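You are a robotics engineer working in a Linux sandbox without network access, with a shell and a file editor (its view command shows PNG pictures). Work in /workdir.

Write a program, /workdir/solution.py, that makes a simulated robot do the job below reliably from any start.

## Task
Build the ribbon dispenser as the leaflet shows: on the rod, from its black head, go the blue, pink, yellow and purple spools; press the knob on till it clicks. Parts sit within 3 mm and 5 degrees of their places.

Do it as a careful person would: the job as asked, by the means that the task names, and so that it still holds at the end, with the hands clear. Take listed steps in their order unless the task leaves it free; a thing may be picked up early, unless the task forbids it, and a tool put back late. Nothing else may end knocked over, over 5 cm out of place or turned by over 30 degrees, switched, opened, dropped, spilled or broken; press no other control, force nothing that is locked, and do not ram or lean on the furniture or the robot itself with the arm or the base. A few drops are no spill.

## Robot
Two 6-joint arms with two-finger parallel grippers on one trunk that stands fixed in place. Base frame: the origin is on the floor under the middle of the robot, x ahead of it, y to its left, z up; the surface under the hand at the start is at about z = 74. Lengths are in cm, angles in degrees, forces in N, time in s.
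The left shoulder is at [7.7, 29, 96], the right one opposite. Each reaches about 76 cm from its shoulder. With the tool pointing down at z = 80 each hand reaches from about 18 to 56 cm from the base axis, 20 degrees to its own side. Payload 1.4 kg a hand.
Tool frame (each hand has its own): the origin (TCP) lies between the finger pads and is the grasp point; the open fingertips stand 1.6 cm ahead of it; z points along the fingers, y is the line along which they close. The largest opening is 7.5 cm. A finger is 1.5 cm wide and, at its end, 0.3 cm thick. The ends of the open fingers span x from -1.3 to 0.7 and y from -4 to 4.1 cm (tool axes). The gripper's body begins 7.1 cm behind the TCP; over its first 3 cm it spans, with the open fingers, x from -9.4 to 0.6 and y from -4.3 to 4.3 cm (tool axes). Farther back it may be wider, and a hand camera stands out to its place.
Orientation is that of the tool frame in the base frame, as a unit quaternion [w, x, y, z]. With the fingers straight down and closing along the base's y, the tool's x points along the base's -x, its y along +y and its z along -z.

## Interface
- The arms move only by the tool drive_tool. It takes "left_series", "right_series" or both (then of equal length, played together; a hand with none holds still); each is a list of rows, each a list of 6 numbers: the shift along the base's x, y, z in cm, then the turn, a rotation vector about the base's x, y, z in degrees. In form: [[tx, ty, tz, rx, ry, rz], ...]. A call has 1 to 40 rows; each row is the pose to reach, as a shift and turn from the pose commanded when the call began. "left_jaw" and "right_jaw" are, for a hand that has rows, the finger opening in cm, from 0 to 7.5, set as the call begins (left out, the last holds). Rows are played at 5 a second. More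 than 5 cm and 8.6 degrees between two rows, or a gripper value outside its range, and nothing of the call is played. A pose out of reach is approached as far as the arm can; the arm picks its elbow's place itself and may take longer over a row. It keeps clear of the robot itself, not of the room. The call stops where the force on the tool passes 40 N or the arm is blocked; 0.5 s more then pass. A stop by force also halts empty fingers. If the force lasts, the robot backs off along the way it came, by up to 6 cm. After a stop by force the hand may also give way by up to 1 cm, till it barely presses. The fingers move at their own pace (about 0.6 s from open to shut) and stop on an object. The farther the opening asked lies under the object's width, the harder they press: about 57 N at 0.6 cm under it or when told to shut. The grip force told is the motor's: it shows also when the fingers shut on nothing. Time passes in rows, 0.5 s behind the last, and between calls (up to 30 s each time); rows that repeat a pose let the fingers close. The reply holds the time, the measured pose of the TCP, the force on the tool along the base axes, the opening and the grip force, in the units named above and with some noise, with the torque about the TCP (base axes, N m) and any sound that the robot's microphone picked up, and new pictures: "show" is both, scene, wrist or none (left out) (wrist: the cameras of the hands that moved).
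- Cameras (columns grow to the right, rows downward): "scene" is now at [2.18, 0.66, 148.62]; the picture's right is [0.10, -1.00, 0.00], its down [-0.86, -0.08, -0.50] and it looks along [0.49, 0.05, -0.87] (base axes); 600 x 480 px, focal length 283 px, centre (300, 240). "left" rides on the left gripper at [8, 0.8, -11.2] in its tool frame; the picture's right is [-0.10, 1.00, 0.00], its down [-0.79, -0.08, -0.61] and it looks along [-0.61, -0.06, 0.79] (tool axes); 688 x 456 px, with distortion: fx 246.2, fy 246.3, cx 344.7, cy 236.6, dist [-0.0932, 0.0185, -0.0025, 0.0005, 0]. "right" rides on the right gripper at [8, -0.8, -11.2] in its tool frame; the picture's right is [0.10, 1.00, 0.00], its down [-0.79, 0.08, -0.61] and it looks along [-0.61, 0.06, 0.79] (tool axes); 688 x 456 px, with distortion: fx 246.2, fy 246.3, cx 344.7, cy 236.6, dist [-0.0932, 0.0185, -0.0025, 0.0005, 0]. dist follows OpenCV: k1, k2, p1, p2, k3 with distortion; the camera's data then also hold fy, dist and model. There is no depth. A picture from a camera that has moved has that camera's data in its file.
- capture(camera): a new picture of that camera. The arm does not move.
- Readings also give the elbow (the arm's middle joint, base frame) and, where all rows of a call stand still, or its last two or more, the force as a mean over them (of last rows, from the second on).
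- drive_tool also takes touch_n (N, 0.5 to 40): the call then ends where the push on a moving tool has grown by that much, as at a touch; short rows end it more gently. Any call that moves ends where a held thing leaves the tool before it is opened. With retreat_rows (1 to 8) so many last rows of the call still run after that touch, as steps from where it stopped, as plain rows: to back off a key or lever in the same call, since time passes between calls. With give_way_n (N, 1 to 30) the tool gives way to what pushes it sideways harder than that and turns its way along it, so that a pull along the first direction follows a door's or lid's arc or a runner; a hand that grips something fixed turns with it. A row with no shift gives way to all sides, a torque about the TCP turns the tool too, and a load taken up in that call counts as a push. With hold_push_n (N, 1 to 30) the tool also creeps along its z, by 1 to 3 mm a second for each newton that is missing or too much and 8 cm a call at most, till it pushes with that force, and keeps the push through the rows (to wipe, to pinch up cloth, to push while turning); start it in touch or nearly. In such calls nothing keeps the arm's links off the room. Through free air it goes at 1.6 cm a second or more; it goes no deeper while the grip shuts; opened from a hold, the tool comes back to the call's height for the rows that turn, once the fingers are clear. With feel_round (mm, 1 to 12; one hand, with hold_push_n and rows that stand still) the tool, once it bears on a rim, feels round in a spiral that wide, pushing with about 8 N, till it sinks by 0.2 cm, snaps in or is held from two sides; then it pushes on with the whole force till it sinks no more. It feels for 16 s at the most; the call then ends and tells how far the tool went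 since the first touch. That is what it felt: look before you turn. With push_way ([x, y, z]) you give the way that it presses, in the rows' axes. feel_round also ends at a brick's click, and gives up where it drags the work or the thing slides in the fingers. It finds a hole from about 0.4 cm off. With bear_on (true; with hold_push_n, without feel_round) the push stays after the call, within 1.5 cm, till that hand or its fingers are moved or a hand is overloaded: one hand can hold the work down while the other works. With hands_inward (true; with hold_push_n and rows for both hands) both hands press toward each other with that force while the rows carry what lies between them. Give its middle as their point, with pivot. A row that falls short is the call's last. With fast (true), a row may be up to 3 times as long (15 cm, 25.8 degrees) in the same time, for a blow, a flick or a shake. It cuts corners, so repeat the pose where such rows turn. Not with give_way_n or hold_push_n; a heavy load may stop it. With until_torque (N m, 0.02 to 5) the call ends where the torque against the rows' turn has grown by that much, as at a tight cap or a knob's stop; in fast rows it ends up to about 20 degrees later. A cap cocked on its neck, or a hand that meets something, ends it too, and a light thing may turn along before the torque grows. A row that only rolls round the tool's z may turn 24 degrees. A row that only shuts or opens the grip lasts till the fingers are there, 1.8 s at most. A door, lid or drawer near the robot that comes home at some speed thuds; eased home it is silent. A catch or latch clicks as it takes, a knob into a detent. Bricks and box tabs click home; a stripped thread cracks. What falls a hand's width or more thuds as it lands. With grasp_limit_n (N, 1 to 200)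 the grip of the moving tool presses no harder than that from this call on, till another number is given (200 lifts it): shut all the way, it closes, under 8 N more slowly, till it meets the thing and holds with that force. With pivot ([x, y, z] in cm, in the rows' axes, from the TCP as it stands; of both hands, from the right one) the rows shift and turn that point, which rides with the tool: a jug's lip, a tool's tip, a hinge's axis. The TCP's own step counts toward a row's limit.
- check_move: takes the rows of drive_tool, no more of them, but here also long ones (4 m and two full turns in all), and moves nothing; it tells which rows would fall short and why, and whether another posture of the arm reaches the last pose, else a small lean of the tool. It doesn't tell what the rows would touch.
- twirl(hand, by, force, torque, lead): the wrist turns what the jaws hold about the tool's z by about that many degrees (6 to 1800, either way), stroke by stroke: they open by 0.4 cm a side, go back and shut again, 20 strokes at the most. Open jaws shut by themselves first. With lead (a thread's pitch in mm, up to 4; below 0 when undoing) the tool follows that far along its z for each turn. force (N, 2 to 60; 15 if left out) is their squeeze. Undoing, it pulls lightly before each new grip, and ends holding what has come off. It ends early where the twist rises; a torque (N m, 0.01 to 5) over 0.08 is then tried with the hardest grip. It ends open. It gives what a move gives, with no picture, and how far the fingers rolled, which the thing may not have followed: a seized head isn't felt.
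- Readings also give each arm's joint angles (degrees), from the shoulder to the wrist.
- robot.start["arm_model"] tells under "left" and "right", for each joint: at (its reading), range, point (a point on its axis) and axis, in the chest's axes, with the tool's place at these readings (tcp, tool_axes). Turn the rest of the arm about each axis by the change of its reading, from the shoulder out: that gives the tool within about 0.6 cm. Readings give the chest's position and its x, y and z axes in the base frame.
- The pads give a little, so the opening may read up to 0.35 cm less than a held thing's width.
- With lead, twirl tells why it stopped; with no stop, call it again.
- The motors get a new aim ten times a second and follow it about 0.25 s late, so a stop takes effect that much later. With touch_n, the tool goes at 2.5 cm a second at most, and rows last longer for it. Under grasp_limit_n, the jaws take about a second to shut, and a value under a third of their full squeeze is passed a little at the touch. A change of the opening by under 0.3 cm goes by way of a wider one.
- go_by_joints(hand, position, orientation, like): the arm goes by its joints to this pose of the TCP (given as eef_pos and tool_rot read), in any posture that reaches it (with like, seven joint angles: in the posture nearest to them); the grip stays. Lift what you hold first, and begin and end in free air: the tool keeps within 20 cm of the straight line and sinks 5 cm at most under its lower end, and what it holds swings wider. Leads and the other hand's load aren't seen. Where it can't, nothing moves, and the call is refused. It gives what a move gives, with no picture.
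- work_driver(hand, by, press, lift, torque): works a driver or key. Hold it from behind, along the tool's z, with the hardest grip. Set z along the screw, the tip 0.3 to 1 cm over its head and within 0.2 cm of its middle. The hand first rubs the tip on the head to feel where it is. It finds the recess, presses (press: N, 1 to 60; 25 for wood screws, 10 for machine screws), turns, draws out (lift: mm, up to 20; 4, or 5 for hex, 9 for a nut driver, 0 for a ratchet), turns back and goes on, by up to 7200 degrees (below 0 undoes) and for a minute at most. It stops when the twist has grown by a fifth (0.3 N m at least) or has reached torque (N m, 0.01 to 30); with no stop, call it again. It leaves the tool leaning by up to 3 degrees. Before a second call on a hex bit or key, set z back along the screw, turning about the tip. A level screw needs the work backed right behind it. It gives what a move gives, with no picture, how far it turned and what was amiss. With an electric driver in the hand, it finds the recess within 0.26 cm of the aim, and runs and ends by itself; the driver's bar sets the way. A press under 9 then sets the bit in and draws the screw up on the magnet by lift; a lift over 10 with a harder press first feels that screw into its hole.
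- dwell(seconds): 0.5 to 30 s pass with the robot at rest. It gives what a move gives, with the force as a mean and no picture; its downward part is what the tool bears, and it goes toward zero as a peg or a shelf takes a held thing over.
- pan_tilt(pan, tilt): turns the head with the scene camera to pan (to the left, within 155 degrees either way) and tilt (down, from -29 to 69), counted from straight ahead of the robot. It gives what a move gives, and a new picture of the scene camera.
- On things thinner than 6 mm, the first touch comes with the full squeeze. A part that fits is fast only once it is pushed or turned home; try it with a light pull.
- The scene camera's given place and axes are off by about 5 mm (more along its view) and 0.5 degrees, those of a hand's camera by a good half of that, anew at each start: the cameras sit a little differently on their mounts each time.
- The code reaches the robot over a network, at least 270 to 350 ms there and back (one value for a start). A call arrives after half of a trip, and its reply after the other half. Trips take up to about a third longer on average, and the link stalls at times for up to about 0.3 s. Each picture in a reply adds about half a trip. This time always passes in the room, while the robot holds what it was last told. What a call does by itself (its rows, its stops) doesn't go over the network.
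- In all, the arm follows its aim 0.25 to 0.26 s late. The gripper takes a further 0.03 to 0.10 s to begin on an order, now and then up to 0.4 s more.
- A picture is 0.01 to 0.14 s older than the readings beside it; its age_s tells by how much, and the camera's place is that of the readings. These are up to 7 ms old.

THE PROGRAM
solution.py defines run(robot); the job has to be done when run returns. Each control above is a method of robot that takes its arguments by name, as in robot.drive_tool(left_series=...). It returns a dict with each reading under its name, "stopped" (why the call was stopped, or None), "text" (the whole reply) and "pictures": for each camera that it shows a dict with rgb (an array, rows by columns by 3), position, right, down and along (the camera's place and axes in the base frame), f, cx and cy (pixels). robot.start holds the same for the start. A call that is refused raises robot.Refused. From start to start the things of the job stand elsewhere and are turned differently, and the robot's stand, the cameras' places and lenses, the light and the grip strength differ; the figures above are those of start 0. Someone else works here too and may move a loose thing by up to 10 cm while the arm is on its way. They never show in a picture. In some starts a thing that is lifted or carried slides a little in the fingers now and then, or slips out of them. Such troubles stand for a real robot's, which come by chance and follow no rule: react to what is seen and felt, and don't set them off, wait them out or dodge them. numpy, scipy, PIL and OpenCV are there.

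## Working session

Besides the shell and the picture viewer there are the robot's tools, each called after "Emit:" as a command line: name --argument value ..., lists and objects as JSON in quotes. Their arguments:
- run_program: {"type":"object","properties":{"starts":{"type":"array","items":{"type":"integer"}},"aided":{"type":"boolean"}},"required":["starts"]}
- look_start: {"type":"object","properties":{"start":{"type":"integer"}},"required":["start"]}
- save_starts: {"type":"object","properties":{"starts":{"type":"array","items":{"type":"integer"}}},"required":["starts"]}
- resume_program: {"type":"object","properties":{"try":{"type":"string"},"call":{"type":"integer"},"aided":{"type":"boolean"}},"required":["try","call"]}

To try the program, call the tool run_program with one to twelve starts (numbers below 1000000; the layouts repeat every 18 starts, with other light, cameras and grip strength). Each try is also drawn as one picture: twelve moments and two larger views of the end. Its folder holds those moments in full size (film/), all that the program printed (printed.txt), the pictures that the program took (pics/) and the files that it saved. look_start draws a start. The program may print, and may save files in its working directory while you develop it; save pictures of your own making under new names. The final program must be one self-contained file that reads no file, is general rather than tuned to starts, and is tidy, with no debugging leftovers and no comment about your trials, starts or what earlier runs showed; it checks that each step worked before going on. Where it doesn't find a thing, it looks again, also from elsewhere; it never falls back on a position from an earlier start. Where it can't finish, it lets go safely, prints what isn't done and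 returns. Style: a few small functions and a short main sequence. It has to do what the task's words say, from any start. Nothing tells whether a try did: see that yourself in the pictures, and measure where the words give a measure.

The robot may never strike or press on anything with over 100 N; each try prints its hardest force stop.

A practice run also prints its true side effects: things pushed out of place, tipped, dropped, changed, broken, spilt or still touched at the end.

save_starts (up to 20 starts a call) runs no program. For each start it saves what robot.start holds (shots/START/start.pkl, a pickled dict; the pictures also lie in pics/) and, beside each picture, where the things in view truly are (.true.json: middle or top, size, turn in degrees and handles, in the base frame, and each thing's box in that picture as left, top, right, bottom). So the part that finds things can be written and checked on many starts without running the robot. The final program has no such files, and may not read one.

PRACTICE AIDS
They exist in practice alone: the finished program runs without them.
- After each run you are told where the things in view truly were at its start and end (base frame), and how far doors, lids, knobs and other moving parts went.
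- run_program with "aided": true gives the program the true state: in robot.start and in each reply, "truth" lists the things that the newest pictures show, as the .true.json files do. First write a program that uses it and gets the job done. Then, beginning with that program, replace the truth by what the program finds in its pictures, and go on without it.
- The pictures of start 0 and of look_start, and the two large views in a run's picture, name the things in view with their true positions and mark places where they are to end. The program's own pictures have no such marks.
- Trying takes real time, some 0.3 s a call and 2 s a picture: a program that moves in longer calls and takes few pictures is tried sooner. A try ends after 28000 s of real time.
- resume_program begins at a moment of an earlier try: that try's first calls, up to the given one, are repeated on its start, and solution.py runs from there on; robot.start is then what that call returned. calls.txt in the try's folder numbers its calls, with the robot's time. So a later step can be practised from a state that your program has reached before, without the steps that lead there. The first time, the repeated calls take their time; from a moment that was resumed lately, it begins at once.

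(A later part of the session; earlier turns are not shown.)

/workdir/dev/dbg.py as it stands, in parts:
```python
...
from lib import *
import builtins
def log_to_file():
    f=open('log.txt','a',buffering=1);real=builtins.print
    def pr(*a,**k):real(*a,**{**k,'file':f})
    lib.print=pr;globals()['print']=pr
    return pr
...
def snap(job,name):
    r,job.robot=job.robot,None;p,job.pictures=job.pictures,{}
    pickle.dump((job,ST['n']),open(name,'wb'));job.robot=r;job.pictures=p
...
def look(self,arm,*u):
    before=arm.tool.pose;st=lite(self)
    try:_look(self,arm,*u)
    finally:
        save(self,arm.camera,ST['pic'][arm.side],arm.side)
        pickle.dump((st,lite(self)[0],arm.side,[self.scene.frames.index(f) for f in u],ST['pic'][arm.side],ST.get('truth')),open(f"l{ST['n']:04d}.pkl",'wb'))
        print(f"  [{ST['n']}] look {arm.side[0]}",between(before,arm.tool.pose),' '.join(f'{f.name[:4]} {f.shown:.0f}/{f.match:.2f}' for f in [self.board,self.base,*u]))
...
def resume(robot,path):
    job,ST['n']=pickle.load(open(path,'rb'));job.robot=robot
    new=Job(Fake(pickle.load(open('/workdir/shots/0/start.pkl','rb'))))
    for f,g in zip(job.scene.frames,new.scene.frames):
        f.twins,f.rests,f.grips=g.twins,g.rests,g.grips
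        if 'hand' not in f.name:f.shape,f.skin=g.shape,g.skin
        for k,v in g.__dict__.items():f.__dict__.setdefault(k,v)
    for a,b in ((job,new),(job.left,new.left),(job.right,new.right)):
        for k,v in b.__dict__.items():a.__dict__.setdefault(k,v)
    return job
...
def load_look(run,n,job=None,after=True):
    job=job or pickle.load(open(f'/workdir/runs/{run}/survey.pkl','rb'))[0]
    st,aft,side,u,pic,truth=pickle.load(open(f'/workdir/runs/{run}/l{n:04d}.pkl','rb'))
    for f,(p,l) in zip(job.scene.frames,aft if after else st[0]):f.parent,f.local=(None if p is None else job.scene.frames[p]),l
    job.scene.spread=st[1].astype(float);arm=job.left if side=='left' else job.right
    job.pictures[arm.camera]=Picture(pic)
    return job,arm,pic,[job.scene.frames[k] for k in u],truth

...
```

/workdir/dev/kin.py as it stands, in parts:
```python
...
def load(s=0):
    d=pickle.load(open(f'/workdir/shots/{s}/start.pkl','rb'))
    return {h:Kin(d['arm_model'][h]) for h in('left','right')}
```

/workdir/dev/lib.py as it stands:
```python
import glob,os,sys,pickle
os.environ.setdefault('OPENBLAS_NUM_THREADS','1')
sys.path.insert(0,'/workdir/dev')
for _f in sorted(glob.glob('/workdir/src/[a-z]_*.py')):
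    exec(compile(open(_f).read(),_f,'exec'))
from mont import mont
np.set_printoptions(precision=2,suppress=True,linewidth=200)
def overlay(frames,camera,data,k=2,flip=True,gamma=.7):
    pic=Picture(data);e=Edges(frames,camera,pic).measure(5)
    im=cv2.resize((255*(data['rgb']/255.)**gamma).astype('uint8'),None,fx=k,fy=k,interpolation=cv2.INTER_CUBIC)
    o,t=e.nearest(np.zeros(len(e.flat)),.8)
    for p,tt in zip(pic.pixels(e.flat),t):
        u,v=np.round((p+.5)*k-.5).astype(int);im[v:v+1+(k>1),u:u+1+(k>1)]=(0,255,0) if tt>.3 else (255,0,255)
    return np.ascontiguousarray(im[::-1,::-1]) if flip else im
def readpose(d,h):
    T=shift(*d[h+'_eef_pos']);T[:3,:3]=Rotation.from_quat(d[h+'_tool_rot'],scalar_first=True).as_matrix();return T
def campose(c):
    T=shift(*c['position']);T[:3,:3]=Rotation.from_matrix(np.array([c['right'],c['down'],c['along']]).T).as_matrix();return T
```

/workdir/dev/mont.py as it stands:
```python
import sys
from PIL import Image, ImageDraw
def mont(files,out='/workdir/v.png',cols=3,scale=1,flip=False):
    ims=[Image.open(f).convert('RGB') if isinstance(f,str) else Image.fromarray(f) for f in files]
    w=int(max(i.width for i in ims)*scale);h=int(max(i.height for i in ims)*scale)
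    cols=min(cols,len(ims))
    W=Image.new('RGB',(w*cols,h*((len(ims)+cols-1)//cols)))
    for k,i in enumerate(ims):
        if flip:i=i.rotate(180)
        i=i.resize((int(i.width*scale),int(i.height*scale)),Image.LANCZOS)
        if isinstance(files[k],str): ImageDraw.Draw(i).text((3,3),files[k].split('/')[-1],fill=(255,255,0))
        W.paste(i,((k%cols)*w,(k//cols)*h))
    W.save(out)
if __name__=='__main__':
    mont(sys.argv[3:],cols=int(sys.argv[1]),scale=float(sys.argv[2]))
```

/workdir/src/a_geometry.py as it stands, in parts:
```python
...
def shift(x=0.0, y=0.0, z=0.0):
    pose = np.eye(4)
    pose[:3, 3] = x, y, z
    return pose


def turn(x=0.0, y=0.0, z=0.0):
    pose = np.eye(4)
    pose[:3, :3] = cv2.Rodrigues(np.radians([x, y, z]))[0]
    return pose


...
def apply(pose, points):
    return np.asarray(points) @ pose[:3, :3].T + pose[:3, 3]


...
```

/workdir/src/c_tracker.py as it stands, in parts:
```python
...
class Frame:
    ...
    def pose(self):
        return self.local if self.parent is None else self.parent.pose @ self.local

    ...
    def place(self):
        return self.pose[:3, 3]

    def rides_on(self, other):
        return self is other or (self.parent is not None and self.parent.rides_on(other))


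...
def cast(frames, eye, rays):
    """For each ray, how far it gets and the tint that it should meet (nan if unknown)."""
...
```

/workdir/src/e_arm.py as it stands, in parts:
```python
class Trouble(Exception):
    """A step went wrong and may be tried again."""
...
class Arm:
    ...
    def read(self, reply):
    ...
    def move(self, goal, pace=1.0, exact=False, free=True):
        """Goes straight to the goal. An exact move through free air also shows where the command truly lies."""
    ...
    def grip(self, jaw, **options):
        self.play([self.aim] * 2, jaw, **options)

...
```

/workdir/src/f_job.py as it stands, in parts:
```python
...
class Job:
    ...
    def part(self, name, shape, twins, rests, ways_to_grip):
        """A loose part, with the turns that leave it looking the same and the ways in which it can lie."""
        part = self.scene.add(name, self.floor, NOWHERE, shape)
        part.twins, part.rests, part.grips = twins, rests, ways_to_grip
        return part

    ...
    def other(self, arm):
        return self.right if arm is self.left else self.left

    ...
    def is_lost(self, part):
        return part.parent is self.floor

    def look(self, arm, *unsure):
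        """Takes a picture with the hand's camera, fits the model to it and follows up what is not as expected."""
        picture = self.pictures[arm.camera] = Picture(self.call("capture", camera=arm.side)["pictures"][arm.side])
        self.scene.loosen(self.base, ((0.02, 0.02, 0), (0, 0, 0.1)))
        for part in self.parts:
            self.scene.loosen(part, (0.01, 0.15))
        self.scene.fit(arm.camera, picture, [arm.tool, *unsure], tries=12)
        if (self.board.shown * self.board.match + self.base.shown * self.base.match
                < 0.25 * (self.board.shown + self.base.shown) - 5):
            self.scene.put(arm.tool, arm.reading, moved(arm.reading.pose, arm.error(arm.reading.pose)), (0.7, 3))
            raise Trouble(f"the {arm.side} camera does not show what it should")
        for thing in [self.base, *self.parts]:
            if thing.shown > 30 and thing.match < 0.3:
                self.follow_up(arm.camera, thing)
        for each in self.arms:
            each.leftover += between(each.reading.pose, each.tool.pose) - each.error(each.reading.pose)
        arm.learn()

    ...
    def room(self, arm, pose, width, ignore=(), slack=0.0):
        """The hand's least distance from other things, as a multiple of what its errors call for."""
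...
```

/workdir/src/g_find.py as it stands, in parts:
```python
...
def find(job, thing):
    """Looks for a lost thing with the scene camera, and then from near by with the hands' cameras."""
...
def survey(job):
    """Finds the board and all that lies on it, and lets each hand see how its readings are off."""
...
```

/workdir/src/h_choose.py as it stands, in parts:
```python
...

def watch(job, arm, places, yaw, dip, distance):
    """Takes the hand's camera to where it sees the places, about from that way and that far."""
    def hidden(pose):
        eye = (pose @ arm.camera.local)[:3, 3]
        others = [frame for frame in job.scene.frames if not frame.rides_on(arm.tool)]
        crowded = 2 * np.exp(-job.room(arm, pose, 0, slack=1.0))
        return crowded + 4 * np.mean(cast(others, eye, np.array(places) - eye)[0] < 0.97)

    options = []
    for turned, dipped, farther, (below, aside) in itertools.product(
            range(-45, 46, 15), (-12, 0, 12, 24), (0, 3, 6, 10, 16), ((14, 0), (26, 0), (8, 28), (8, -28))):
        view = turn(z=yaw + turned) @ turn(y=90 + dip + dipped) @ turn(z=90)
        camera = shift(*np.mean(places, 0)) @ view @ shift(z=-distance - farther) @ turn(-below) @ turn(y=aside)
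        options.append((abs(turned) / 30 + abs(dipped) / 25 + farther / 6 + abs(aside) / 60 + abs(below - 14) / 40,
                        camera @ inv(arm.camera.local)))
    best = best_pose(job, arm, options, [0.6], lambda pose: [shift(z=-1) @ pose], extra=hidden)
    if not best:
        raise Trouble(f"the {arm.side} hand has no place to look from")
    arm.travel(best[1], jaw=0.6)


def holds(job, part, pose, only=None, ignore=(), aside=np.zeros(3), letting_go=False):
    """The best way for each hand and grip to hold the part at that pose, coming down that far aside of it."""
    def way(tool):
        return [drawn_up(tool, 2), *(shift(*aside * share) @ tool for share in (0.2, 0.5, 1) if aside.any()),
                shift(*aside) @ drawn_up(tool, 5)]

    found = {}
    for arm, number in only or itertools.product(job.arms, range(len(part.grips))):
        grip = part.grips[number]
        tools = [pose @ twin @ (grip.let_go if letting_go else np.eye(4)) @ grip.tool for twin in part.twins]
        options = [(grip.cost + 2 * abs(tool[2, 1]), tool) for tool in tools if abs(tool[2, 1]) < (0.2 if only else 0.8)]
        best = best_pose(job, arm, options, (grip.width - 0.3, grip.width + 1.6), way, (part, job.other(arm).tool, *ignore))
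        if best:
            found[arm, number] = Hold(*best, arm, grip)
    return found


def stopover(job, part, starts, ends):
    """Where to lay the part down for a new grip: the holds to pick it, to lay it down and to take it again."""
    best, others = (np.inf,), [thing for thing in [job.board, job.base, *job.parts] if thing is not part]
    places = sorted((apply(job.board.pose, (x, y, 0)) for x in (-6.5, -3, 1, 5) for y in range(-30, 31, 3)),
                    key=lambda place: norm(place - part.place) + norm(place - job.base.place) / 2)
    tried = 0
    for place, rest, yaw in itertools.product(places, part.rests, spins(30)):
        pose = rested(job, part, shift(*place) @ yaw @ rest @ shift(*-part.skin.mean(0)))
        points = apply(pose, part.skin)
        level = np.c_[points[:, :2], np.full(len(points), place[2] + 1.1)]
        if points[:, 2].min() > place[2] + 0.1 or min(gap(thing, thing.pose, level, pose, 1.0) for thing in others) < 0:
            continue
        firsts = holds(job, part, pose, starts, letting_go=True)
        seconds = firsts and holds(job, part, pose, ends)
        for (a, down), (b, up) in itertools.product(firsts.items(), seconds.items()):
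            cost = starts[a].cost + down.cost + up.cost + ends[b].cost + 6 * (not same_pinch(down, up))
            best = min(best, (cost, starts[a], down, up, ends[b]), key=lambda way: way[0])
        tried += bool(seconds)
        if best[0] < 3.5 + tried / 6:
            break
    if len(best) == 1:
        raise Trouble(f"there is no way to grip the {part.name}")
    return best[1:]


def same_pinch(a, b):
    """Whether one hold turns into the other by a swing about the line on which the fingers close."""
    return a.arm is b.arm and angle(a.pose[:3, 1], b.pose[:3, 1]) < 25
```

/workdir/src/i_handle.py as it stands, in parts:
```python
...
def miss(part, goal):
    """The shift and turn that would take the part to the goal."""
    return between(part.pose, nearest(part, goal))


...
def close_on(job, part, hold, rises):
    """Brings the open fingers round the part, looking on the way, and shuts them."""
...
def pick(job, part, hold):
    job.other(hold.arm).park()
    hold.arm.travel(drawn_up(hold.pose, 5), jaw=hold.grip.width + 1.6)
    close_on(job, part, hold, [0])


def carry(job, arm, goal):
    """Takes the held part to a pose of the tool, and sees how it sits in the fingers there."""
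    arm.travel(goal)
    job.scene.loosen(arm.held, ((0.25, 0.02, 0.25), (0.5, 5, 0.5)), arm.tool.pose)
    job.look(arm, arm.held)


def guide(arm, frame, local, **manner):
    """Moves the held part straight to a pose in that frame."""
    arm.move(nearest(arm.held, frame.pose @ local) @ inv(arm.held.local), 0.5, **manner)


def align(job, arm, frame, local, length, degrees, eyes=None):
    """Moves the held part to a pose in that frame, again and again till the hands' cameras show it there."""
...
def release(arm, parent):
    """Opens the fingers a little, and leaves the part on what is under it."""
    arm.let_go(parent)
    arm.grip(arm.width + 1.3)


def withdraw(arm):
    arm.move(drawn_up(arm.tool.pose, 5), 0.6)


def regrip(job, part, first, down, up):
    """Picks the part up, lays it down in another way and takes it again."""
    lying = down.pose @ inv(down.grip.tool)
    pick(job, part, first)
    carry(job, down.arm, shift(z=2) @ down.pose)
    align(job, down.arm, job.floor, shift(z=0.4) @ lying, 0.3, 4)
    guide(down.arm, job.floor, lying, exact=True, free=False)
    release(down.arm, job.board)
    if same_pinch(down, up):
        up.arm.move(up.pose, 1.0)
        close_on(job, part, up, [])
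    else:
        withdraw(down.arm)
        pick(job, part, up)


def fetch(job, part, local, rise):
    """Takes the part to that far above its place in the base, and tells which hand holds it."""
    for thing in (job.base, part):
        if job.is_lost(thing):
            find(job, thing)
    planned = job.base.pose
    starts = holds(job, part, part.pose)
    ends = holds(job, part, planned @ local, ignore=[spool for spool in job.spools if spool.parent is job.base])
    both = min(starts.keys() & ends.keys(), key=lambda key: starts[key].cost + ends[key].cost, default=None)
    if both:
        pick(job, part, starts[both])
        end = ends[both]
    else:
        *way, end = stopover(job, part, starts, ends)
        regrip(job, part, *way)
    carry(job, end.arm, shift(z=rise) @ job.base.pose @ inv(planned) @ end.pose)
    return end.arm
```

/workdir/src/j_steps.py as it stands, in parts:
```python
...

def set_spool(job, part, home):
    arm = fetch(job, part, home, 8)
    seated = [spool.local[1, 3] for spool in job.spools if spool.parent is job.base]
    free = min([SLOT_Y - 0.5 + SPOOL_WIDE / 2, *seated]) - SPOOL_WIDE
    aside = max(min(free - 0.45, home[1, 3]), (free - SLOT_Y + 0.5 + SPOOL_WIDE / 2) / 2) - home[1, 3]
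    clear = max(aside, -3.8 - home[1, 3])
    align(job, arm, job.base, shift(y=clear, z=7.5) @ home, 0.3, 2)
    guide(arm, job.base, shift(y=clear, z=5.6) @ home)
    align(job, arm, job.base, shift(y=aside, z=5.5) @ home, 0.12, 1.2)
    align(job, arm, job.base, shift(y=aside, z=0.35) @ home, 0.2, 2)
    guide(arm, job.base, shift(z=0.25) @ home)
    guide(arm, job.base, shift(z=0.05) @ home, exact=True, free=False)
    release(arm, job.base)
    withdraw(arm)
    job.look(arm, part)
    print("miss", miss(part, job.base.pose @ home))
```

```bash
cd /workdir && python3 - <<'E'
p='src/h_choose.py';s=open(p).read()
s=s.replace('''        if points[:, 2].min() > place[2] + 0.1 or min(gap(thing, thing.pose, level, pose, 1.0) for thing in others) < 0:
            continue
''','''        if ((np.abs(apply(inv(job.board.pose), level)) > (10, 33.5, 2)).any()
                or min(gap(thing, thing.pose, level, pose, 1.0) for thing in others) < 0):
            continue
''')
s=s.replace("if best[0] < 3.5 + tried / 6:","if best[0] < least + 1 + tried / 5:")
s=s.replace("    tried = 0\n","    tried, least = 0, sum(min((hold.cost for hold in found.values()), default=0) for found in (starts, ends))\n")
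s=s.replace("for x in (-6.5, -3, 1, 5)","for x in (-6.5, -3.5, 0.5, 4)")
open(p,'w').write(s)

p='src/i_handle.py';s=open(p).read()
a=s.index("def regrip")
s=s[:a]+'''def regrip(job, part, first, down, up):
    """Picks the part up, lays it down in another way and takes it again."""
    lying, arm = down.pose @ inv(down.grip.tool), down.arm
    pick(job, part, first)
    carry(job, arm, shift(z=2) @ down.pose)
    align(job, arm, job.floor, shift(z=0.5) @ lying, 0.4, 4)
    guide(arm, job.floor, lying, exact=True, free=False)
    release(arm, job.board)
    job.scene.put(part, job.board, lying @ inv(down.grip.let_go), (0.3, 4))
    if same_pinch(down, up):
        arm.move(up.pose, 1.2)
        close_on(job, part, up, [])
    else:
        withdraw(arm)
        pick(job, part, up)


def fetch(job, part, home, rise, aside=0.0):
    """Takes the part to that far above and to the left of its home in the base, and tells which hand holds it."""
    for thing in (job.base, part):
        if job.is_lost(thing):
            find(job, thing)
    planned, seated = job.base.pose, [spool for spool in job.spools if spool.parent is job.base]
    starts = holds(job, part, part.pose)
    ends = holds(job, part, planned @ home, ignore=seated, aside=aside * planned[:3, 1])
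    if not (starts and ends):
        raise Trouble(f"no hand has room for the {part.name}")
    both = min(starts.keys() & ends.keys(), key=lambda key: starts[key].cost + ends[key].cost, default=None)
    if both:
        pick(job, part, starts[both])
        end = ends[both]
    else:
        *way, end = stopover(job, part, starts, ends)
        regrip(job, part, *way)
    carry(job, end.arm, job.base.pose @ shift(0, aside, rise) @ inv(planned) @ end.pose)
    return end.arm
'''
open(p,'w').write(s)

p='src/j_steps.py';s=open(p).read()
a=s.index("def set_spool")
s=s[:a]+'''def set_spool(job, part, home):
    """Lowers a spool into the free end of the cradle and slides it left, where it pushes the blue one along."""
    y = min(home[1, 3], SPOOL_YS[1])
    home, end = shift(y=y - home[1, 3]) @ home, 0.5 - SLOT_Y + SPOOL_WIDE / 2
    beside = min((spool.local[1, 3] for spool in job.spools if spool.parent is job.base), default=SLOT_Y) - SPOOL_WIDE
    aside = max(min(beside - 0.6, y), min((beside + end) / 2, end + 0.5)) - y
    arm = fetch(job, part, home, 8, aside)
    align(job, arm, job.base, shift(y=aside, z=7.6) @ home, 0.3, 2)
    align(job, arm, job.base, shift(y=aside, z=5.5) @ home, 0.15, 1.5)
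    align(job, arm, job.base, shift(y=aside, z=0.45) @ home, 0.25, 2)
    guide(arm, job.base, shift(z=0.3) @ home)
    guide(arm, job.base, shift(z=0.05) @ home, exact=True, free=False)
    release(arm, job.base)
    withdraw(arm)
    job.look(arm, part)
    print("miss", miss(part, job.base.pose @ home))
'''
open(p,'w').write(s)
E
cat > solution.py <<'E'
import sys; sys.path.insert(0,'/workdir/dev')
from dbg import *
def run(robot):
    log_to_file()
    job=resume(robot,'/workdir/runs/008_start0/up1.pkl')
    for k,(u,y) in enumerate(zip(job.spools[:1],SPOOL_YS)):
        set_spool(job,u,shift(0,y,CRADLE_Z)@turn(90));snap(job,f'sp{k}.pkl')
E
```

```text
(no output)
```

Emit:
resume_program --try "008_start0" --call 88 --aided true

```text
start 0: the program crashed; ended at 263 s after 0 calls; force stops 0; side effects: none; picture: runs/012_start0/film.png
truly, at the start (base frame, cm): dispenser upright middle [45.0, 16.5, 80.0], turned -90.0 degrees; dispenser upright middle [45.0, 22.5, 80.0], turned -90.0 degrees; blue ribbon spool middle [46.0, -25.0, 75.9], turned -90.0 degrees; pink ribbon spool middle [37.5, -16.0, 75.9], turned -90.0 degrees; yellow ribbon spool middle [46.0, -16.0, 75.9], turned -90.0 degrees; purple ribbon spool middle [37.5, -25.0, 75.9], turned -90.0 degrees; steel spool rod middle [35.7, 23.1, 76.6], turned 0.0 degrees; dispenser handle middle [35.5, 2.0, 75.2], turned -90.0 degrees; red rod knob middle [35.5, -10.0, 75.5], turned -90.0 degrees; ribbon project board middle [41.5, 0.0, 75.5], turned -90.0 degrees; dispenser base middle [45.0, 0.0, 76.1], turned -90.0 degrees; dispenser leaflet middle [65.4, -4.3, 87.3], turned -89.0 degrees; red napkin middle [36.4, -49.5, 75.7], its own corners [[42.9, -39.8, 74.5], [38.7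, -46.4, 74.0], [28.7, -59.0, 74.1], [40.9, -48.3, 77.8]], 28% lying open; folded cream t-shirt middle [57.3, -49.3, 77.1], turned -89.0 degrees; folded cream t-shirt middle [56.6, -48.8, 75.0], turned -91.0 degrees
truly, at the end (base frame, cm): dispenser upright middle [45.0, -6.1, 80.6], turned -90.0 degrees; dispenser upright middle [45.0, 6.1, 80.6], turned -91.0 degrees; pink ribbon spool middle [37.5, -16.0, 75.9], turned -90.0 degrees; yellow ribbon spool middle [46.0, -16.0, 75.9], turned -90.0 degrees; purple ribbon spool middle [37.5, -25.0, 75.9], turned -90.0 degrees; steel spool rod middle [35.7, 23.1, 76.6], turned 0.0 degrees; dispenser handle middle [35.5, 2.0, 75.2], turned -90.0 degrees; red rod knob middle [35.5, -10.0, 75.5], turned -90.0 degrees; dispenser base middle [45.0, 0.0, 76.1], turned -90.0 degrees; ribbon project board middle [41.5, 0.0, 75.5], turned -90.0 degrees; dispenser leaflet middle [65.4, -4.3, 87.3], turned -89.0 degrees
Traceback (most recent call last):
  File "solution.py", line 5, in run
    job=resume(robot,'/workdir/runs/008_start0/up1.pkl')
  File "/workdir/dev/dbg.py", line 40, in resume
    job,ST['n']=pickle.load(open(path,'rb'));job.robot=robot
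                ~~~~~~~~~~~^^^^^^^^^^^^^^^^^
TypeError: Grip.__new__() missing 1 required positional argument: 'let_go'
```

```bash
cd /workdir && python3 - <<'E'
p='dev/dbg.py';s=open(p).read()
s=s.replace("import builtins\n","import builtins\nGrip.__new__.__defaults__=(None,)*2\n")
open(p,'w').write(s)
E
python3 -c "
import sys; sys.path.insert(0,'dev')
from dbg import *
resume(None,'/workdir/runs/008_start0/up1.pkl')"
```

```text
(no output)
```

Emit:
resume_program --try "008_start0" --call 88 --aided true

```text
start 0: the program ran to its end; ended at 359 s after 30 calls; force stops 0; side effects: none; picture: runs/013_start0/film.png
truly, at the start (base frame, cm): dispenser upright middle [45.0, 16.5, 80.0], turned -90.0 degrees; dispenser upright middle [45.0, 22.5, 80.0], turned -90.0 degrees; blue ribbon spool middle [46.0, -25.0, 75.9], turned -90.0 degrees; pink ribbon spool middle [37.5, -16.0, 75.9], turned -90.0 degrees; yellow ribbon spool middle [46.0, -16.0, 75.9], turned -90.0 degrees; purple ribbon spool middle [37.5, -25.0, 75.9], turned -90.0 degrees; steel spool rod middle [35.7, 23.1, 76.6], turned 0.0 degrees; dispenser handle middle [35.5, 2.0, 75.2], turned -90.0 degrees; red rod knob middle [35.5, -10.0, 75.5], turned -90.0 degrees; ribbon project board middle [41.5, 0.0, 75.5], turned -90.0 degrees; dispenser base middle [45.0, 0.0, 76.1], turned -90.0 degrees; dispenser leaflet middle [65.4, -4.3, 87.3], turned -89.0 degrees; red napkin middle [36.4, -49.5, 75.7], its own corners [[42.9, -39.8, 74.5], [38.7, -46.4, 74.0], [28.7, -59.0, 74.1], [40.9, -48.3, 77.8]], 28% lying open; folded cream t-shirt middle [57.3, -49.3, 77.1], turned -89.0 degrees; folded cream t-shirt middle [56.6, -48.8, 75.0], turned -91.0 degrees
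truly, at the end (base frame, cm): dispenser upright middle [45.0, -6.1, 80.6], turned -90.0 degrees; dispenser upright middle [45.0, 6.1, 80.6], turned -91.0 degrees; blue ribbon spool middle [45.0, 1.3, 79.7], turned 0.0 degrees; pink ribbon spool middle [37.5, -16.0, 75.9], turned -90.0 degrees; yellow ribbon spool middle [46.0, -16.0, 75.9], turned -90.0 degrees; purple ribbon spool middle [37.5, -25.0, 75.9], turned -90.0 degrees; steel spool rod middle [35.7, 23.1, 76.6], turned 0.0 degrees; dispenser handle middle [35.5, 2.0, 75.2], turned -90.0 degrees; red rod knob middle [35.5, -10.0, 75.5], turned -90.0 degrees; dispenser base middle [45.0, 0.0, 76.1], turned -90.0 degrees; ribbon project board middle [41.5, 0.0, 75.5], turned -90.0 degrees; dispenser leaflet middle [65.4, -4.3, 87.3], turned -89.0 degrees
```

```bash
cd /workdir && dev/lg 013_start0; cd runs/013_start0; python3 ../../dev/mont.py 3 0.4 $(ls o*.jpg | sed -n '2p;4p;5p;7p;9p;$p')
```

```text
set_spool blue spool 
regrip blue spool 
pick blue spool 
 [89] l travel 38 t284 lag [-.15 .01 -.16 -.19 .47 .34] w2.20 [2 2 0]
 [90] r travel 28 t291 lag [-.2 -.14 -.08 -.06 .98 0] w6.82 [0 1 1]
 [91] look r [.07 .33 .21 .39 -.16 .06] boar 112/.64 base 131/.73 blue 143/.86
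 [92] r move 17 t296 lag [-.07 -.29 -.21 -.1 .62 -.49] w6.82 [0 0 0]
 [93] look r [0 -.15 -.11 .05 .16 -.03] boar 34/.59 base 8/.74 blue 15/.60
 [94] r move 10 t300 lag [-.01 -.04 -.04 -.06 .22 -.16] w6.82 [0 0 1]
 [95] r grip 2 t302 lag [0 .01 -.01 -.12 .01 -.09] w5.06 [0 0 0]
 [96] r travel 36 t310 lag [-.09 .1 .09 .49 -.16 -.44] w5.06 [-2 0 0]
 [97] look r [.07 -.13 .15 .28 -.23 -.28] boar 113/.63 base 0/.00 blue 26/.72
 [98] r move 13 t314 lag [-.07 -.01 -.07 -.03 .19 -.33] w5.06 [0 1 0]
 [99] look r [-.02 .04 -.04 .02 .05 .11] boar 108/.60 base 0/.00 blue 25/.73
 miss blue s [.09 -.03 .09 .12 -.08 .27]
 [100] r move 10 t318 lag [.03 -.11 .26 -.28 -.03 .08] w5.06 [-1 2 2]
 [101] r grip 2 t319 lag [.05 -.13 .24 -.35 -.11 .1] w6.35 [-1 0 1]
 [102] r move 15 t323 lag [-.07 -.07 -.1 -.35 -.09 -.22] w6.35 [2 1 0]
 [103] look r [-.16 .03 -.03 -.18 .33 .14] boar 69/.52 base 56/.74 blue 145/.79
 [104] r move 10 t327 lag [.09 -.01 .11 -.06 -.28 -.02] w6.35 [0 0 0]
 [105] r grip 2 t328 lag [.01 -.02 -.02 .06 -.16 -.02] w5.09 [0 0 0]
 [106] r travel 29 t336 lag [-.09 -.08 .13 .22 .18 .11] w5.09 [0 0 0]
 [107] look r [.06 -.03 -.01 -.34 -.14 .15] boar 91/.59 base 42/.71 blue 144/.74
 [108] r move 10 t339 lag [-.06 -.09 0 -.09 .14 .03] w5.09 [0 0 -1]
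 FOLLOW rod 36 .29 .49 [-1.8 -.12 -.06 -.81 -14.92 9.41]
 [109] look r [-.03 .05 -.05 .07 -.05 0] boar 90/.60 base 48/.69 blue 144/.73
 miss blue s [.1 .03 .05 .09 0 -.11]
 [110] r move 14 t344 lag [-.02 .03 -.01 -.04 .06 -.21] w5.09 [0 1 0]
 [111] look r [.01 -.01 -.02 -.02 .05 .09] boar 89/.61 base 58/.70 blue 144/.74
 miss blue s [.01 -.04 .03 .01 0 .08]
 [112] r move 20 t349 lag [-.02 0 -.06 .01 -.02 -.08] w5.09 [0 1 0]
 [113] look r [.03 -.07 -.08 .04 .25 -.04] boar 58/.59 base 24/.89 blue 64/.65
 miss blue s [.02 .05 .12 -.54 0 .1]
 [114] r move 2 t351 lag [.03 .11 .11 .35 .12 .07] w5.09 [-2 -1 1]
 [115] r move 10 t354 lag [-.05 -.04 .03 .09 .06 .13] w5.09 [1 1 0]
 [116] r grip 2 t355 lag [.04 .01 .13 .09 .06 .13] w6.39 [-1 -1 0]
 [117] r move 10 t358 lag [-.09 .1 -.2 .08 .11 .37] w6.39 [0 0 -1]
 [118] look r [.12 -.12 .01 -.03 -.08 -.24] boar 114/.62 base 16/.72 blue 157/.79
miss [.01 .08 -.05 -.16 0 -.31]
```

View /workdir/v.png

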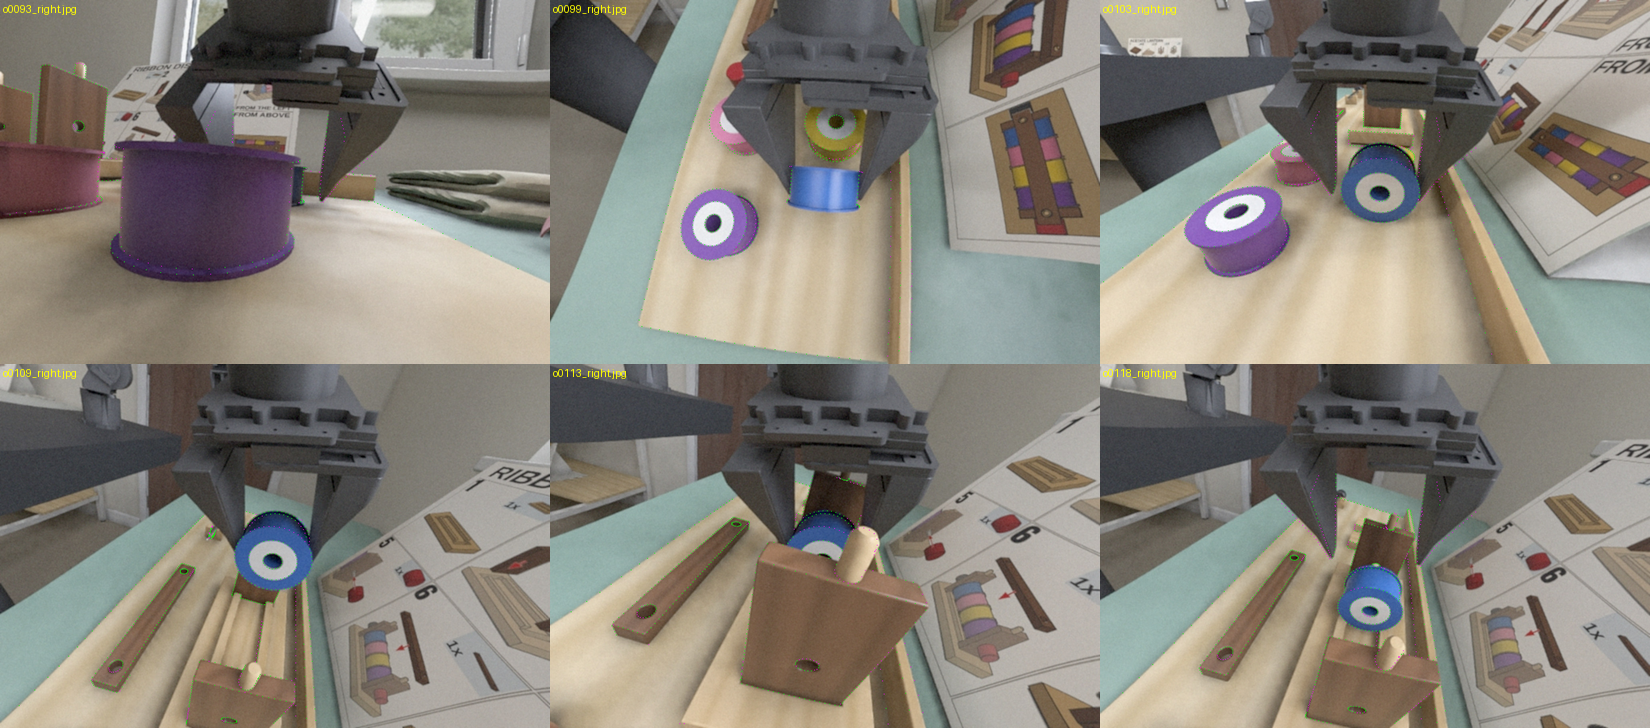

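```bash
cd /workdir && python3 - <<'E'
p='src/f_job.py';s=open(p).read()
s=s.replace("            if thing.shown > 30 and thing.match < 0.3:\n","            if thing.match < 0.3 and thing.shown > (30 if thing in unsure else 70):\n")
open(p,'w').write(s)
p='src/h_choose.py';s=open(p).read()
a=s.index("def watch");b=s.index("    options = []")
s=s[:a]+'''def hidden(job, arm, pose, places, ignore=()):
    """The share of the places that the hand's camera would not see from that pose of the tool."""
    eye = (pose @ arm.camera.local)[:3, 3]
    others = [frame for frame in job.scene.frames if not any(frame.rides_on(f) for f in (arm.tool, *ignore))]
    return np.mean(cast(others, eye, np.array(places) - eye)[0] < 0.97)


def watch(job, arm, places, yaw, dip, distance):
    """Takes the hand's camera to where it sees the places, about from that way and that far."""
    def drawback(pose):
        return 2 * np.exp(-job.room(arm, pose, 0, slack=1.0)) + 4 * hidden(job, arm, pose, places)

'''+s[b:]
s=s.replace("extra=hidden)","extra=drawback)")
s=s.replace('''    found = {}
''','''    found, ignore, middle = {}, (part, job.other(job.left).tool, job.left.tool, *ignore), [apply(pose, part.skin.mean(0))]
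'''.replace("job.other(job.left)","job.right"))
s=s.replace("way, (part, job.other(arm).tool, *ignore))","way, ignore,\n                         lambda tool: 0.7 * hidden(job, arm, tool, middle, ignore))")
open(p,'w').write(s)
E
cat > solution.py <<'E'
import sys; sys.path.insert(0,'/workdir/dev')
from dbg import *
def run(robot):
    log_to_file()
    job=resume(robot,'/workdir/runs/013_start0/sp0.pkl')
    job.scene.put(job.rod,job.board,job.board.pose@shift(*ROD_REST)@turn(90),(.2,1))
    for k,(u,y) in list(enumerate(zip(job.spools,SPOOL_YS)))[1:]:
        set_spool(job,u,shift(0,y,CRADLE_Z)@turn(90));snap(job,f'sp{k}.pkl')
E
tail -1 runs/013_start0/calls.txt
```

```text
118 358.4 s capture
```

Emit:
resume_program --try "013_start0" --call 118 --aided true

```text
start 0: the program ran to its end; ended at 658 s after 100 calls; force stops 0; side effects: none; picture: runs/014_start0/film.png
truly, at the start (base frame, cm): dispenser upright middle [45.0, 16.5, 80.0], turned -90.0 degrees; dispenser upright middle [45.0, 22.5, 80.0], turned -90.0 degrees; blue ribbon spool middle [46.0, -25.0, 75.9], turned -90.0 degrees; pink ribbon spool middle [37.5, -16.0, 75.9], turned -90.0 degrees; yellow ribbon spool middle [46.0, -16.0, 75.9], turned -90.0 degrees; purple ribbon spool middle [37.5, -25.0, 75.9], turned -90.0 degrees; steel spool rod middle [35.7, 23.1, 76.6], turned 0.0 degrees; dispenser handle middle [35.5, 2.0, 75.2], turned -90.0 degrees; red rod knob middle [35.5, -10.0, 75.5], turned -90.0 degrees; ribbon project board middle [41.5, 0.0, 75.5], turned -90.0 degrees; dispenser base middle [45.0, 0.0, 76.1], turned -90.0 degrees; dispenser leaflet middle [65.4, -4.3, 87.3], turned -89.0 degrees; red napkin middle [36.4, -49.5, 75.7], its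 own corners [[42.9, -39.8, 74.5], [38.7, -46.4, 74.0], [28.7, -59.0, 74.1], [40.9, -48.3, 77.8]], 28% lying open; folded cream t-shirt middle [57.3, -49.3, 77.1], turned -89.0 degrees; folded cream t-shirt middle [56.6, -48.8, 75.0], turned -91.0 degrees
truly, at the end (base frame, cm): dispenser upright middle [45.0, -6.2, 80.6], turned -90.0 degrees; dispenser upright middle [45.0, 6.3, 80.6], turned -90.0 degrees; blue ribbon spool middle [45.0, 4.3, 79.7], turned 0.0 degrees; pink ribbon spool middle [45.0, 1.7, 79.7], turned 0.0 degrees; yellow ribbon spool middle [45.0, -1.0, 79.7], turned -180.0 degrees; purple ribbon spool middle [45.0, -4.2, 79.7], turned 0.0 degrees; steel spool rod middle [35.7, 23.1, 76.6], turned 0.0 degrees; dispenser handle middle [35.5, 2.0, 75.2], turned -90.0 degrees; red rod knob middle [35.5, -10.0, 75.5], turned -90.0 degrees; dispenser base middle [45.0, 0.0, 76.1], turned -90.0 degrees; ribbon project board middle [41.5, 0.0, 75.5], turned -90.0 degrees; dispenser leaflet middle [65.4, -4.3, 87.3], turned -89.0 degrees
```

```bash
cd /workdir && dev/lg 014_start0 | grep -v -E "grip|travel" | cut -c1-110; cd runs/014_start0; python3 ../../dev/mont.py 3 0.4 $(ls o*.jpg | tail -6)
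```

```text
set_spool pink spool 
pick pink spool 
 [121] look r [-.1 .17 -.04 -.42 -.49 .22] boar 136/.62 base 123/.77 pink 160/.80
 [122] r move 17 t392 lag [.05 .11 .05 -.2 .08 .13] w6.79 [-1 0 0]
 [123] look r [.02 -.12 -.03 -.11 -.01 -.15] boar 93/.49 base 61/.50 pink 64/.53
 [126] look r [.12 .11 .03 -.11 -.32 -.06] boar 113/.68 base 215/.66 pink 46/.56
 [127] r move 13 t405 lag [-.06 -.04 -.06 -.16 -.09 .34] w5.04 [-1 0 0]
 [128] look r [.03 -.1 -.05 .11 .07 -.16] boar 86/.71 base 227/.67 pink 46/.61
 miss pink s [.03 .15 .09 .24 .33 -.16]
 [129] r move 10 t409 lag [.04 -.01 .16 -.06 .14 -.12] w5.04 [-1 0 0]
 [131] r move 14 t414 lag [-.07 .06 .06 .09 .33 .23] w6.34 [1 1 0]
 [132] look r [-.09 -.05 .03 .19 .33 0] boar 114/.58 base 196/.74 pink 157/.77
 [133] r move 10 t418 lag [.03 0 .09 .33 .14 -.16] w6.34 [0 0 0]
 [136] look r [.01 -.04 .13 -.08 .04 .02] boar 112/.63 base 68/.63 pink 155/.71
 [137] r move 10 t432 lag [.03 .04 .09 .2 .06 -.04] w5.06 [1 1 0]
 [138] look r [-.12 .09 -.05 .04 .02 .14] boar 112/.60 base 67/.62 pink 155/.71
 miss pink s [.09 -.13 -.04 -.31 0 -.05]
 [139] r move 14 t437 lag [-.02 -.06 .02 -.09 .08 -.05] w5.06 [0 0 -1]
 [140] look r [.03 .01 .02 .1 -.05 .09] boar 107/.61 base 69/.63 pink 155/.64
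 miss pink s [-.01 .05 -.05 .04 0 .01]
 [141] r move 20 t442 lag [-.12 -.02 -.17 .12 .13 .18] w5.06 [1 1 0]
 [142] look r [.04 -.11 -.11 .1 .21 -.23] boar 77/.56 base 73/.60 pink 28/.41
 miss pink s [.08 .11 .27 -.26 0 .06]
 [143] r move 10 t446 lag [.05 .02 .17 .09 -.18 .07] w5.06 [-1 1 0]
 [144] look r [.02 -.02 .06 -.13 -.11 .03] boar 79/.57 base 72/.59 pink 57/.58
 miss pink s [-.06 .02 -.24 .02 0 -.17]
 [145] r move 8 t449 lag [-.09 -.16 .03 -.12 .22 .19] w5.06 [-2 -2 1]
 [146] r move 10 t452 lag [-.09 -.22 .03 -.5 -.03 -.25] w5.06 [2 1 4]
 [148] r move 10 t456 lag [.25 0 -.2 .14 -.18 .24] w6.35 [2 1 -1]
 FOLLOW upright 123 .22 .55 [-.02 .08 0 -3.09 -.01 -1.78]
 [149] look r [-.02 -.04 -.05 -.08 -.1 -.19] boar 119/.58 base 34/.78 pink 150/.66
miss [.03 .22 -.08 .05 0 -.11]
set_spool yellow spool 
pick yellow spool 
 [151] look r [-.07 .12 .06 .14 .15 .27] boar 79/.49 base 62/.72 yell 163/.73
 [152] r move 17 t484 lag [.1 -.01 -.04 -.15 -.04 -.32] w6.77 [-1 0 0]
 [153] look r [.08 -.12 -.04 .27 -.06 -.08] boar 56/.36 base 20/.53 yell 140/.33
 [154] r move 10 t488 lag [-.12 0 -.03 .11 .18 .02] w6.77 [0 0 -1]
 [158] look r [-.04 .18 .11 -.56 -.12 .07] boar 106/.57 base 68/.67 yell 124/.49
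 [159] r move 13 t505 lag [.02 -.03 -.08 0 -.09 .24] w5.04 [-1 0 0]
 [160] look r [.04 -.14 -.04 -.05 .17 -.17] boar 101/.57 base 71/.62 yell 124/.50
 miss yellow [-.07 .18 .14 .01 -.01 -.03]
 [161] r move 10 t509 lag [.07 .04 .05 .16 .19 0] w5.04 [2 0 -1]
 [163] r move 13 t514 lag [.13 .13 .18 .39 -.31 .07] w6.34 [-2 0 0]
 [164] look r [.03 .01 .07 -.16 -.32 .09] boar 65/.48 base 2/.00 yell 163/.84
 [165] r move 10 t517 lag [.13 .02 .07 -.01 0 -.19] w6.34 [0 0 0]
 [169] look r [-.14 0 -.15 .58 .05 0] boar 127/.69 base 76/.59 yell 156/.73
 [170] r move 10 t536 lag [-.04 -.04 -.03 -.13 .32 -.1] w5.08 [-1 -1 -1]
 [171] look r [-.02 .07 .09 .01 -.07 .06] boar 127/.69 base 69/.59 yell 155/.71
 miss yellow [.05 -.05 -.05 .15 0 .11]
 [172] r move 14 t540 lag [-.02 .04 .09 .06 -.26 .23] w5.08 [2 0 -1]
 [173] look r [-.01 .04 -.04 .05 -.01 .01] boar 116/.66 base 74/.59 yell 155/.72
 miss yellow [.03 -.08 -.05 -.11 0 -.2]
 [174] r move 20 t545 lag [-.18 -.01 -.12 -.18 .13 .08] w5.08 [0 -1 0]
 [175] look r [.12 -.2 -.03 .14 .09 -.25] boar 70/.62 base 70/.59 yell 44/.64
 miss yellow [.05 .21 .14 .02 0 .16]
 [176] r move 10 t549 lag [.01 .01 -.09 -.03 .01 -.08] w5.08 [-1 0 0]
 [177] look r [-.03 .07 0 -.06 .1 .13] boar 71/.63 base 69/.59 yell 56/.63
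 miss yellow [.03 -.07 .08 .22 0 -.02]
 [178] r move 3 t551 lag [-.06 -.2 .07 -.2 .25 .28] w5.08 [1 -1 -1]
 [179] r move 10 t554 lag [.03 -.23 .04 -.2 .27 -.36] w5.08 [-1 -1 -1]
 [181] r move 10 t558 lag [.1 .02 -.13 .11 .15 .27] w6.37 [1 0 0]
 [182] look r [.02 -.08 -.01 -.19 -.26 -.04] boar 114/.61 base 66/.54 yell 121/.63
miss [.02 .13 -.07 -.11 0 .49]
set_spool purple spool 
pick purple spool 
 [185] look r [-.02 .21 .03 -.15 .21 -.09] boar 125/.72 base 0/.00 purp 162/.79
 [186] r move 17 t586 lag [.03 -.01 .06 -.07 -.08 -.32] w6.77 [0 1 0]
 [187] look r [.05 -.15 -.11 .03 .34 .14] boar 95/.60 base 0/.00 purp 145/.52
 [188] r move 10 t590 lag [.1 -.01 .05 -.12 -.13 .09] w6.77 [0 0 -1]
 [191] look r [-.08 -.08 .06 .84 -.94 -.27] boar 140/.60 base 0/.00 purp 119/.55
 [192] r move 13 t604 lag [-.02 .06 -.03 -.02 .06 -.09] w5.06 [0 0 -1]
 [193] look r [-.04 0 -.07 .19 -.19 .26] boar 147/.57 base 0/.00 purp 118/.57
 miss purple [.05 -.07 .08 -.2 .06 -.21]
 [194] r move 10 t608 lag [.08 0 .13 -.33 -.09 .13] w5.06 [-1 1 0]
 [196] r move 12 t613 lag [0 -.03 .05 -.27 -.14 -.05] w6.35 [-1 0 0]
 [197] look r [-.18 .15 -.04 -.67 -.63 -.13] boar 90/.66 base 0/.00 purp 160/.84
 [198] r move 10 t616 lag [.03 0 -.03 -.17 -.15 0] w6.35 [0 0 0]
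 [201] look r [.14 -.06 .23 .02 1.12 -.04] boar 121/.70 base 67/.66 purp 155/.75
 [202] r move 11 t628 lag [.01 -.01 .04 .12 .09 .07] w5.06 [0 1 1]
 [203] look r [-.04 .02 -.06 -.08 0 .11] boar 120/.70 base 67/.67 purp 153/.73
 miss purple [.03 -.01 .02 -.06 0 -.17]
 [204] r move 14 t633 lag [-.2 .01 -.19 -.01 .09 .08] w5.06 [0 1 0]
 [205] look r [.05 -.06 -.05 .02 .12 -.04] boar 104/.67 base 69/.65 purp 117/.63
 miss purple [.14 .03 .24 -.21 0 -.01]
 [206] r move 10 t636 lag [.19 -.05 .14 -.03 -.1 .05] w5.06 [0 1 -1]
 [207] look r [-.08 .12 .06 .02 -.1 .1] boar 109/.67 base 68/.65 purp 126/.67
 miss purple [-.11 -.08 -.18 .02 0 -.11]
 [208] r move 10 t640 lag [-.03 .13 .05 .07 .09 -.03] w5.06 [-1 0 0]
 [209] look r [.05 -.06 .02 -.01 -.15 .02] boar 109/.64 base 68/.66 purp 126/.69
 miss purple [-.03 -.07 -.06 -.13 0 .04]
 [210] r move 20 t645 lag [-.12 -.06 -.11 -.04 -.02 .1] w5.06 [2 1 -1]
 [211] look r [.1 -.08 -.17 -.21 .54 -.02] boar 77/.59 base 72/.61 purp 3/.34
 miss purple [.04 .1 .23 .28 0 -.09]
 [212] r move 10 t649 lag [.06 -.05 .1 -.02 .11 -.12] w5.06 [-1 -1 1]
 [213] look r [-.02 .12 -.01 -.11 0 .13] boar 75/.56 base 72/.59 purp 14/.54
 miss purple [-.02 -.05 -.07 .06 0 .02]
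 [214] r move 2 t651 lag [-.01 -.04 .14 -.06 0 -.02] w5.06 [0 0 0]
 [215] r move 10 t654 lag [.02 -.06 .01 -.22 -.16 -.05] w5.06 [1 0 0]
 [217] r move 10 t658 lag [.19 -.02 -.27 -.21 .16 .22] w6.35 [-1 0 0]
 [218] look r [.07 -.15 .02 .32 .1 -.21] boar 117/.61 base 68/.60 purp 34/.56
miss [-.01 .05 -.05 .87 -.01 -.27]
```

View /workdir/v.png

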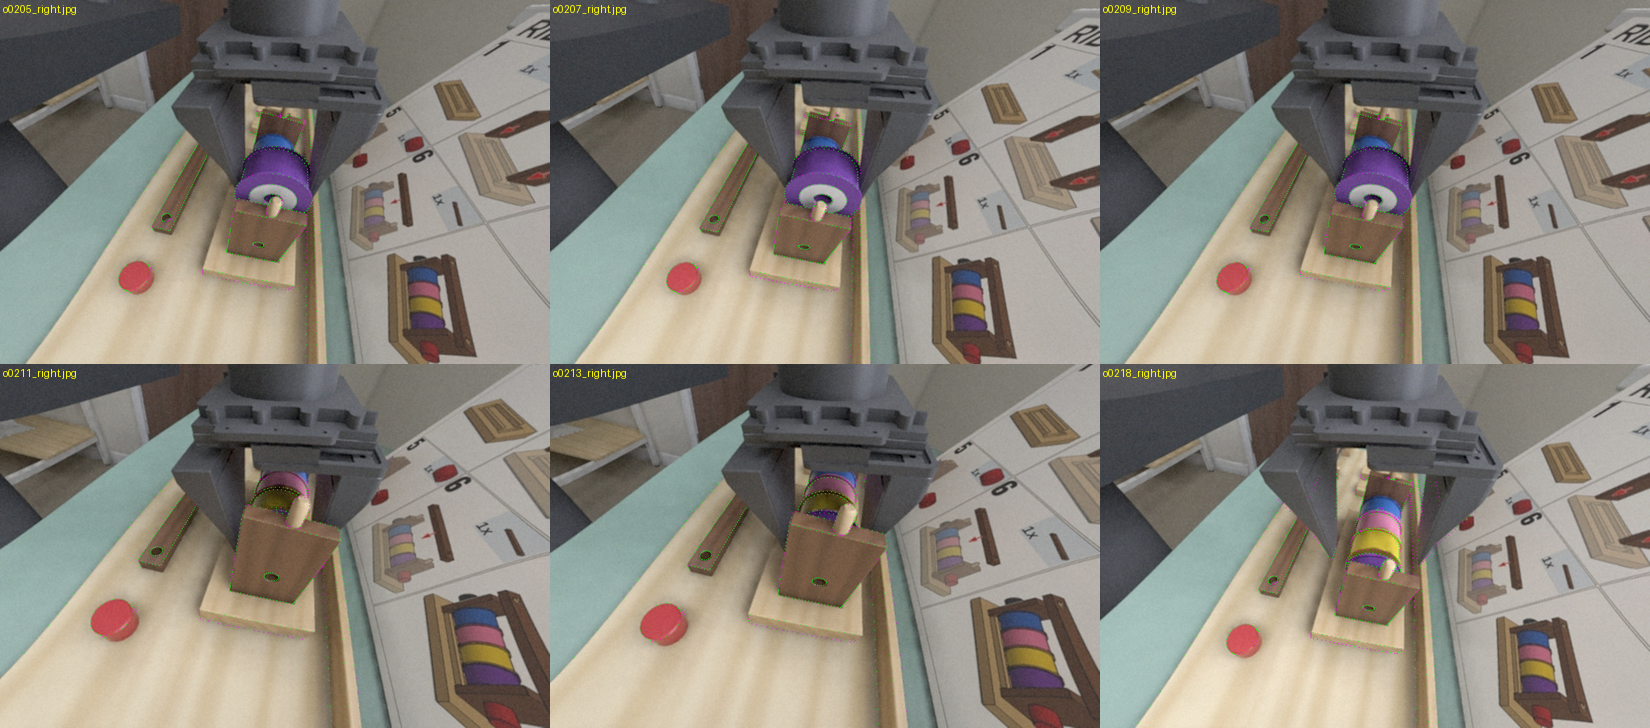

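```bash
cd /workdir && cat > dev/cmp.py <<'E'
import sys; sys.path.insert(0,'/workdir/dev')
from dbg import *
# cmp.py RUN from to names...
job=resume(None,'/workdir/runs/008_start0/survey.pkl')
run=sys.argv[1];names=sys.argv[4:]
MID={'base':(0,0,1.5),'board':(0,0,.9),'upright':(0,0,5.2),'rod':(0,0,6.35)}
for f in sorted(glob.glob(f'/workdir/runs/{run}/l0*.pkl')):
    n=int(f[-8:-4])
    if not int(sys.argv[2])<=n<=int(sys.argv[3]):continue
    job,arm,pic,u,truth=load_look(run,n,job)
    out=[]
    for nm in names:
        for fr in [f for f in job.scene.frames if f.name.startswith(nm)]:
            e=apply(fr.pose,MID.get(fr.name,(0,0,0)))
            ts=[np.array(t.get('middle_cm',t.get('middle',t.get('pos')))) for t in truth or [] if nm in t['name']]
            t=min(ts,key=lambda t:norm(t-e)) if ts else None
            out.append(f"{nm[:3]} {(e-job.base.place*(nm!='base')).round(2)}"+(f" err{(e-t).round(2)}" if t is not None else ''))
    print(n,arm.side[0],' | '.join(out).replace('  ',' ').replace('  ',' ').replace('[ ','[').replace(' ]',']'))
E
python3 -c "
import pickle,sys;sys.path.insert(0,'dev');import dbg
print(pickle.load(open('runs/014_start0/l0149.pkl','rb'))[5][0])"
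```

```text
{'name': 'dispenser upright', 'centre': [45.0, -6.1, 80.6], 'size': [1.0, 5.0, 10.4], 'yaw': -90.0, 'tilt': 0, 'foot_top_z': [75.4, 85.8]}
```

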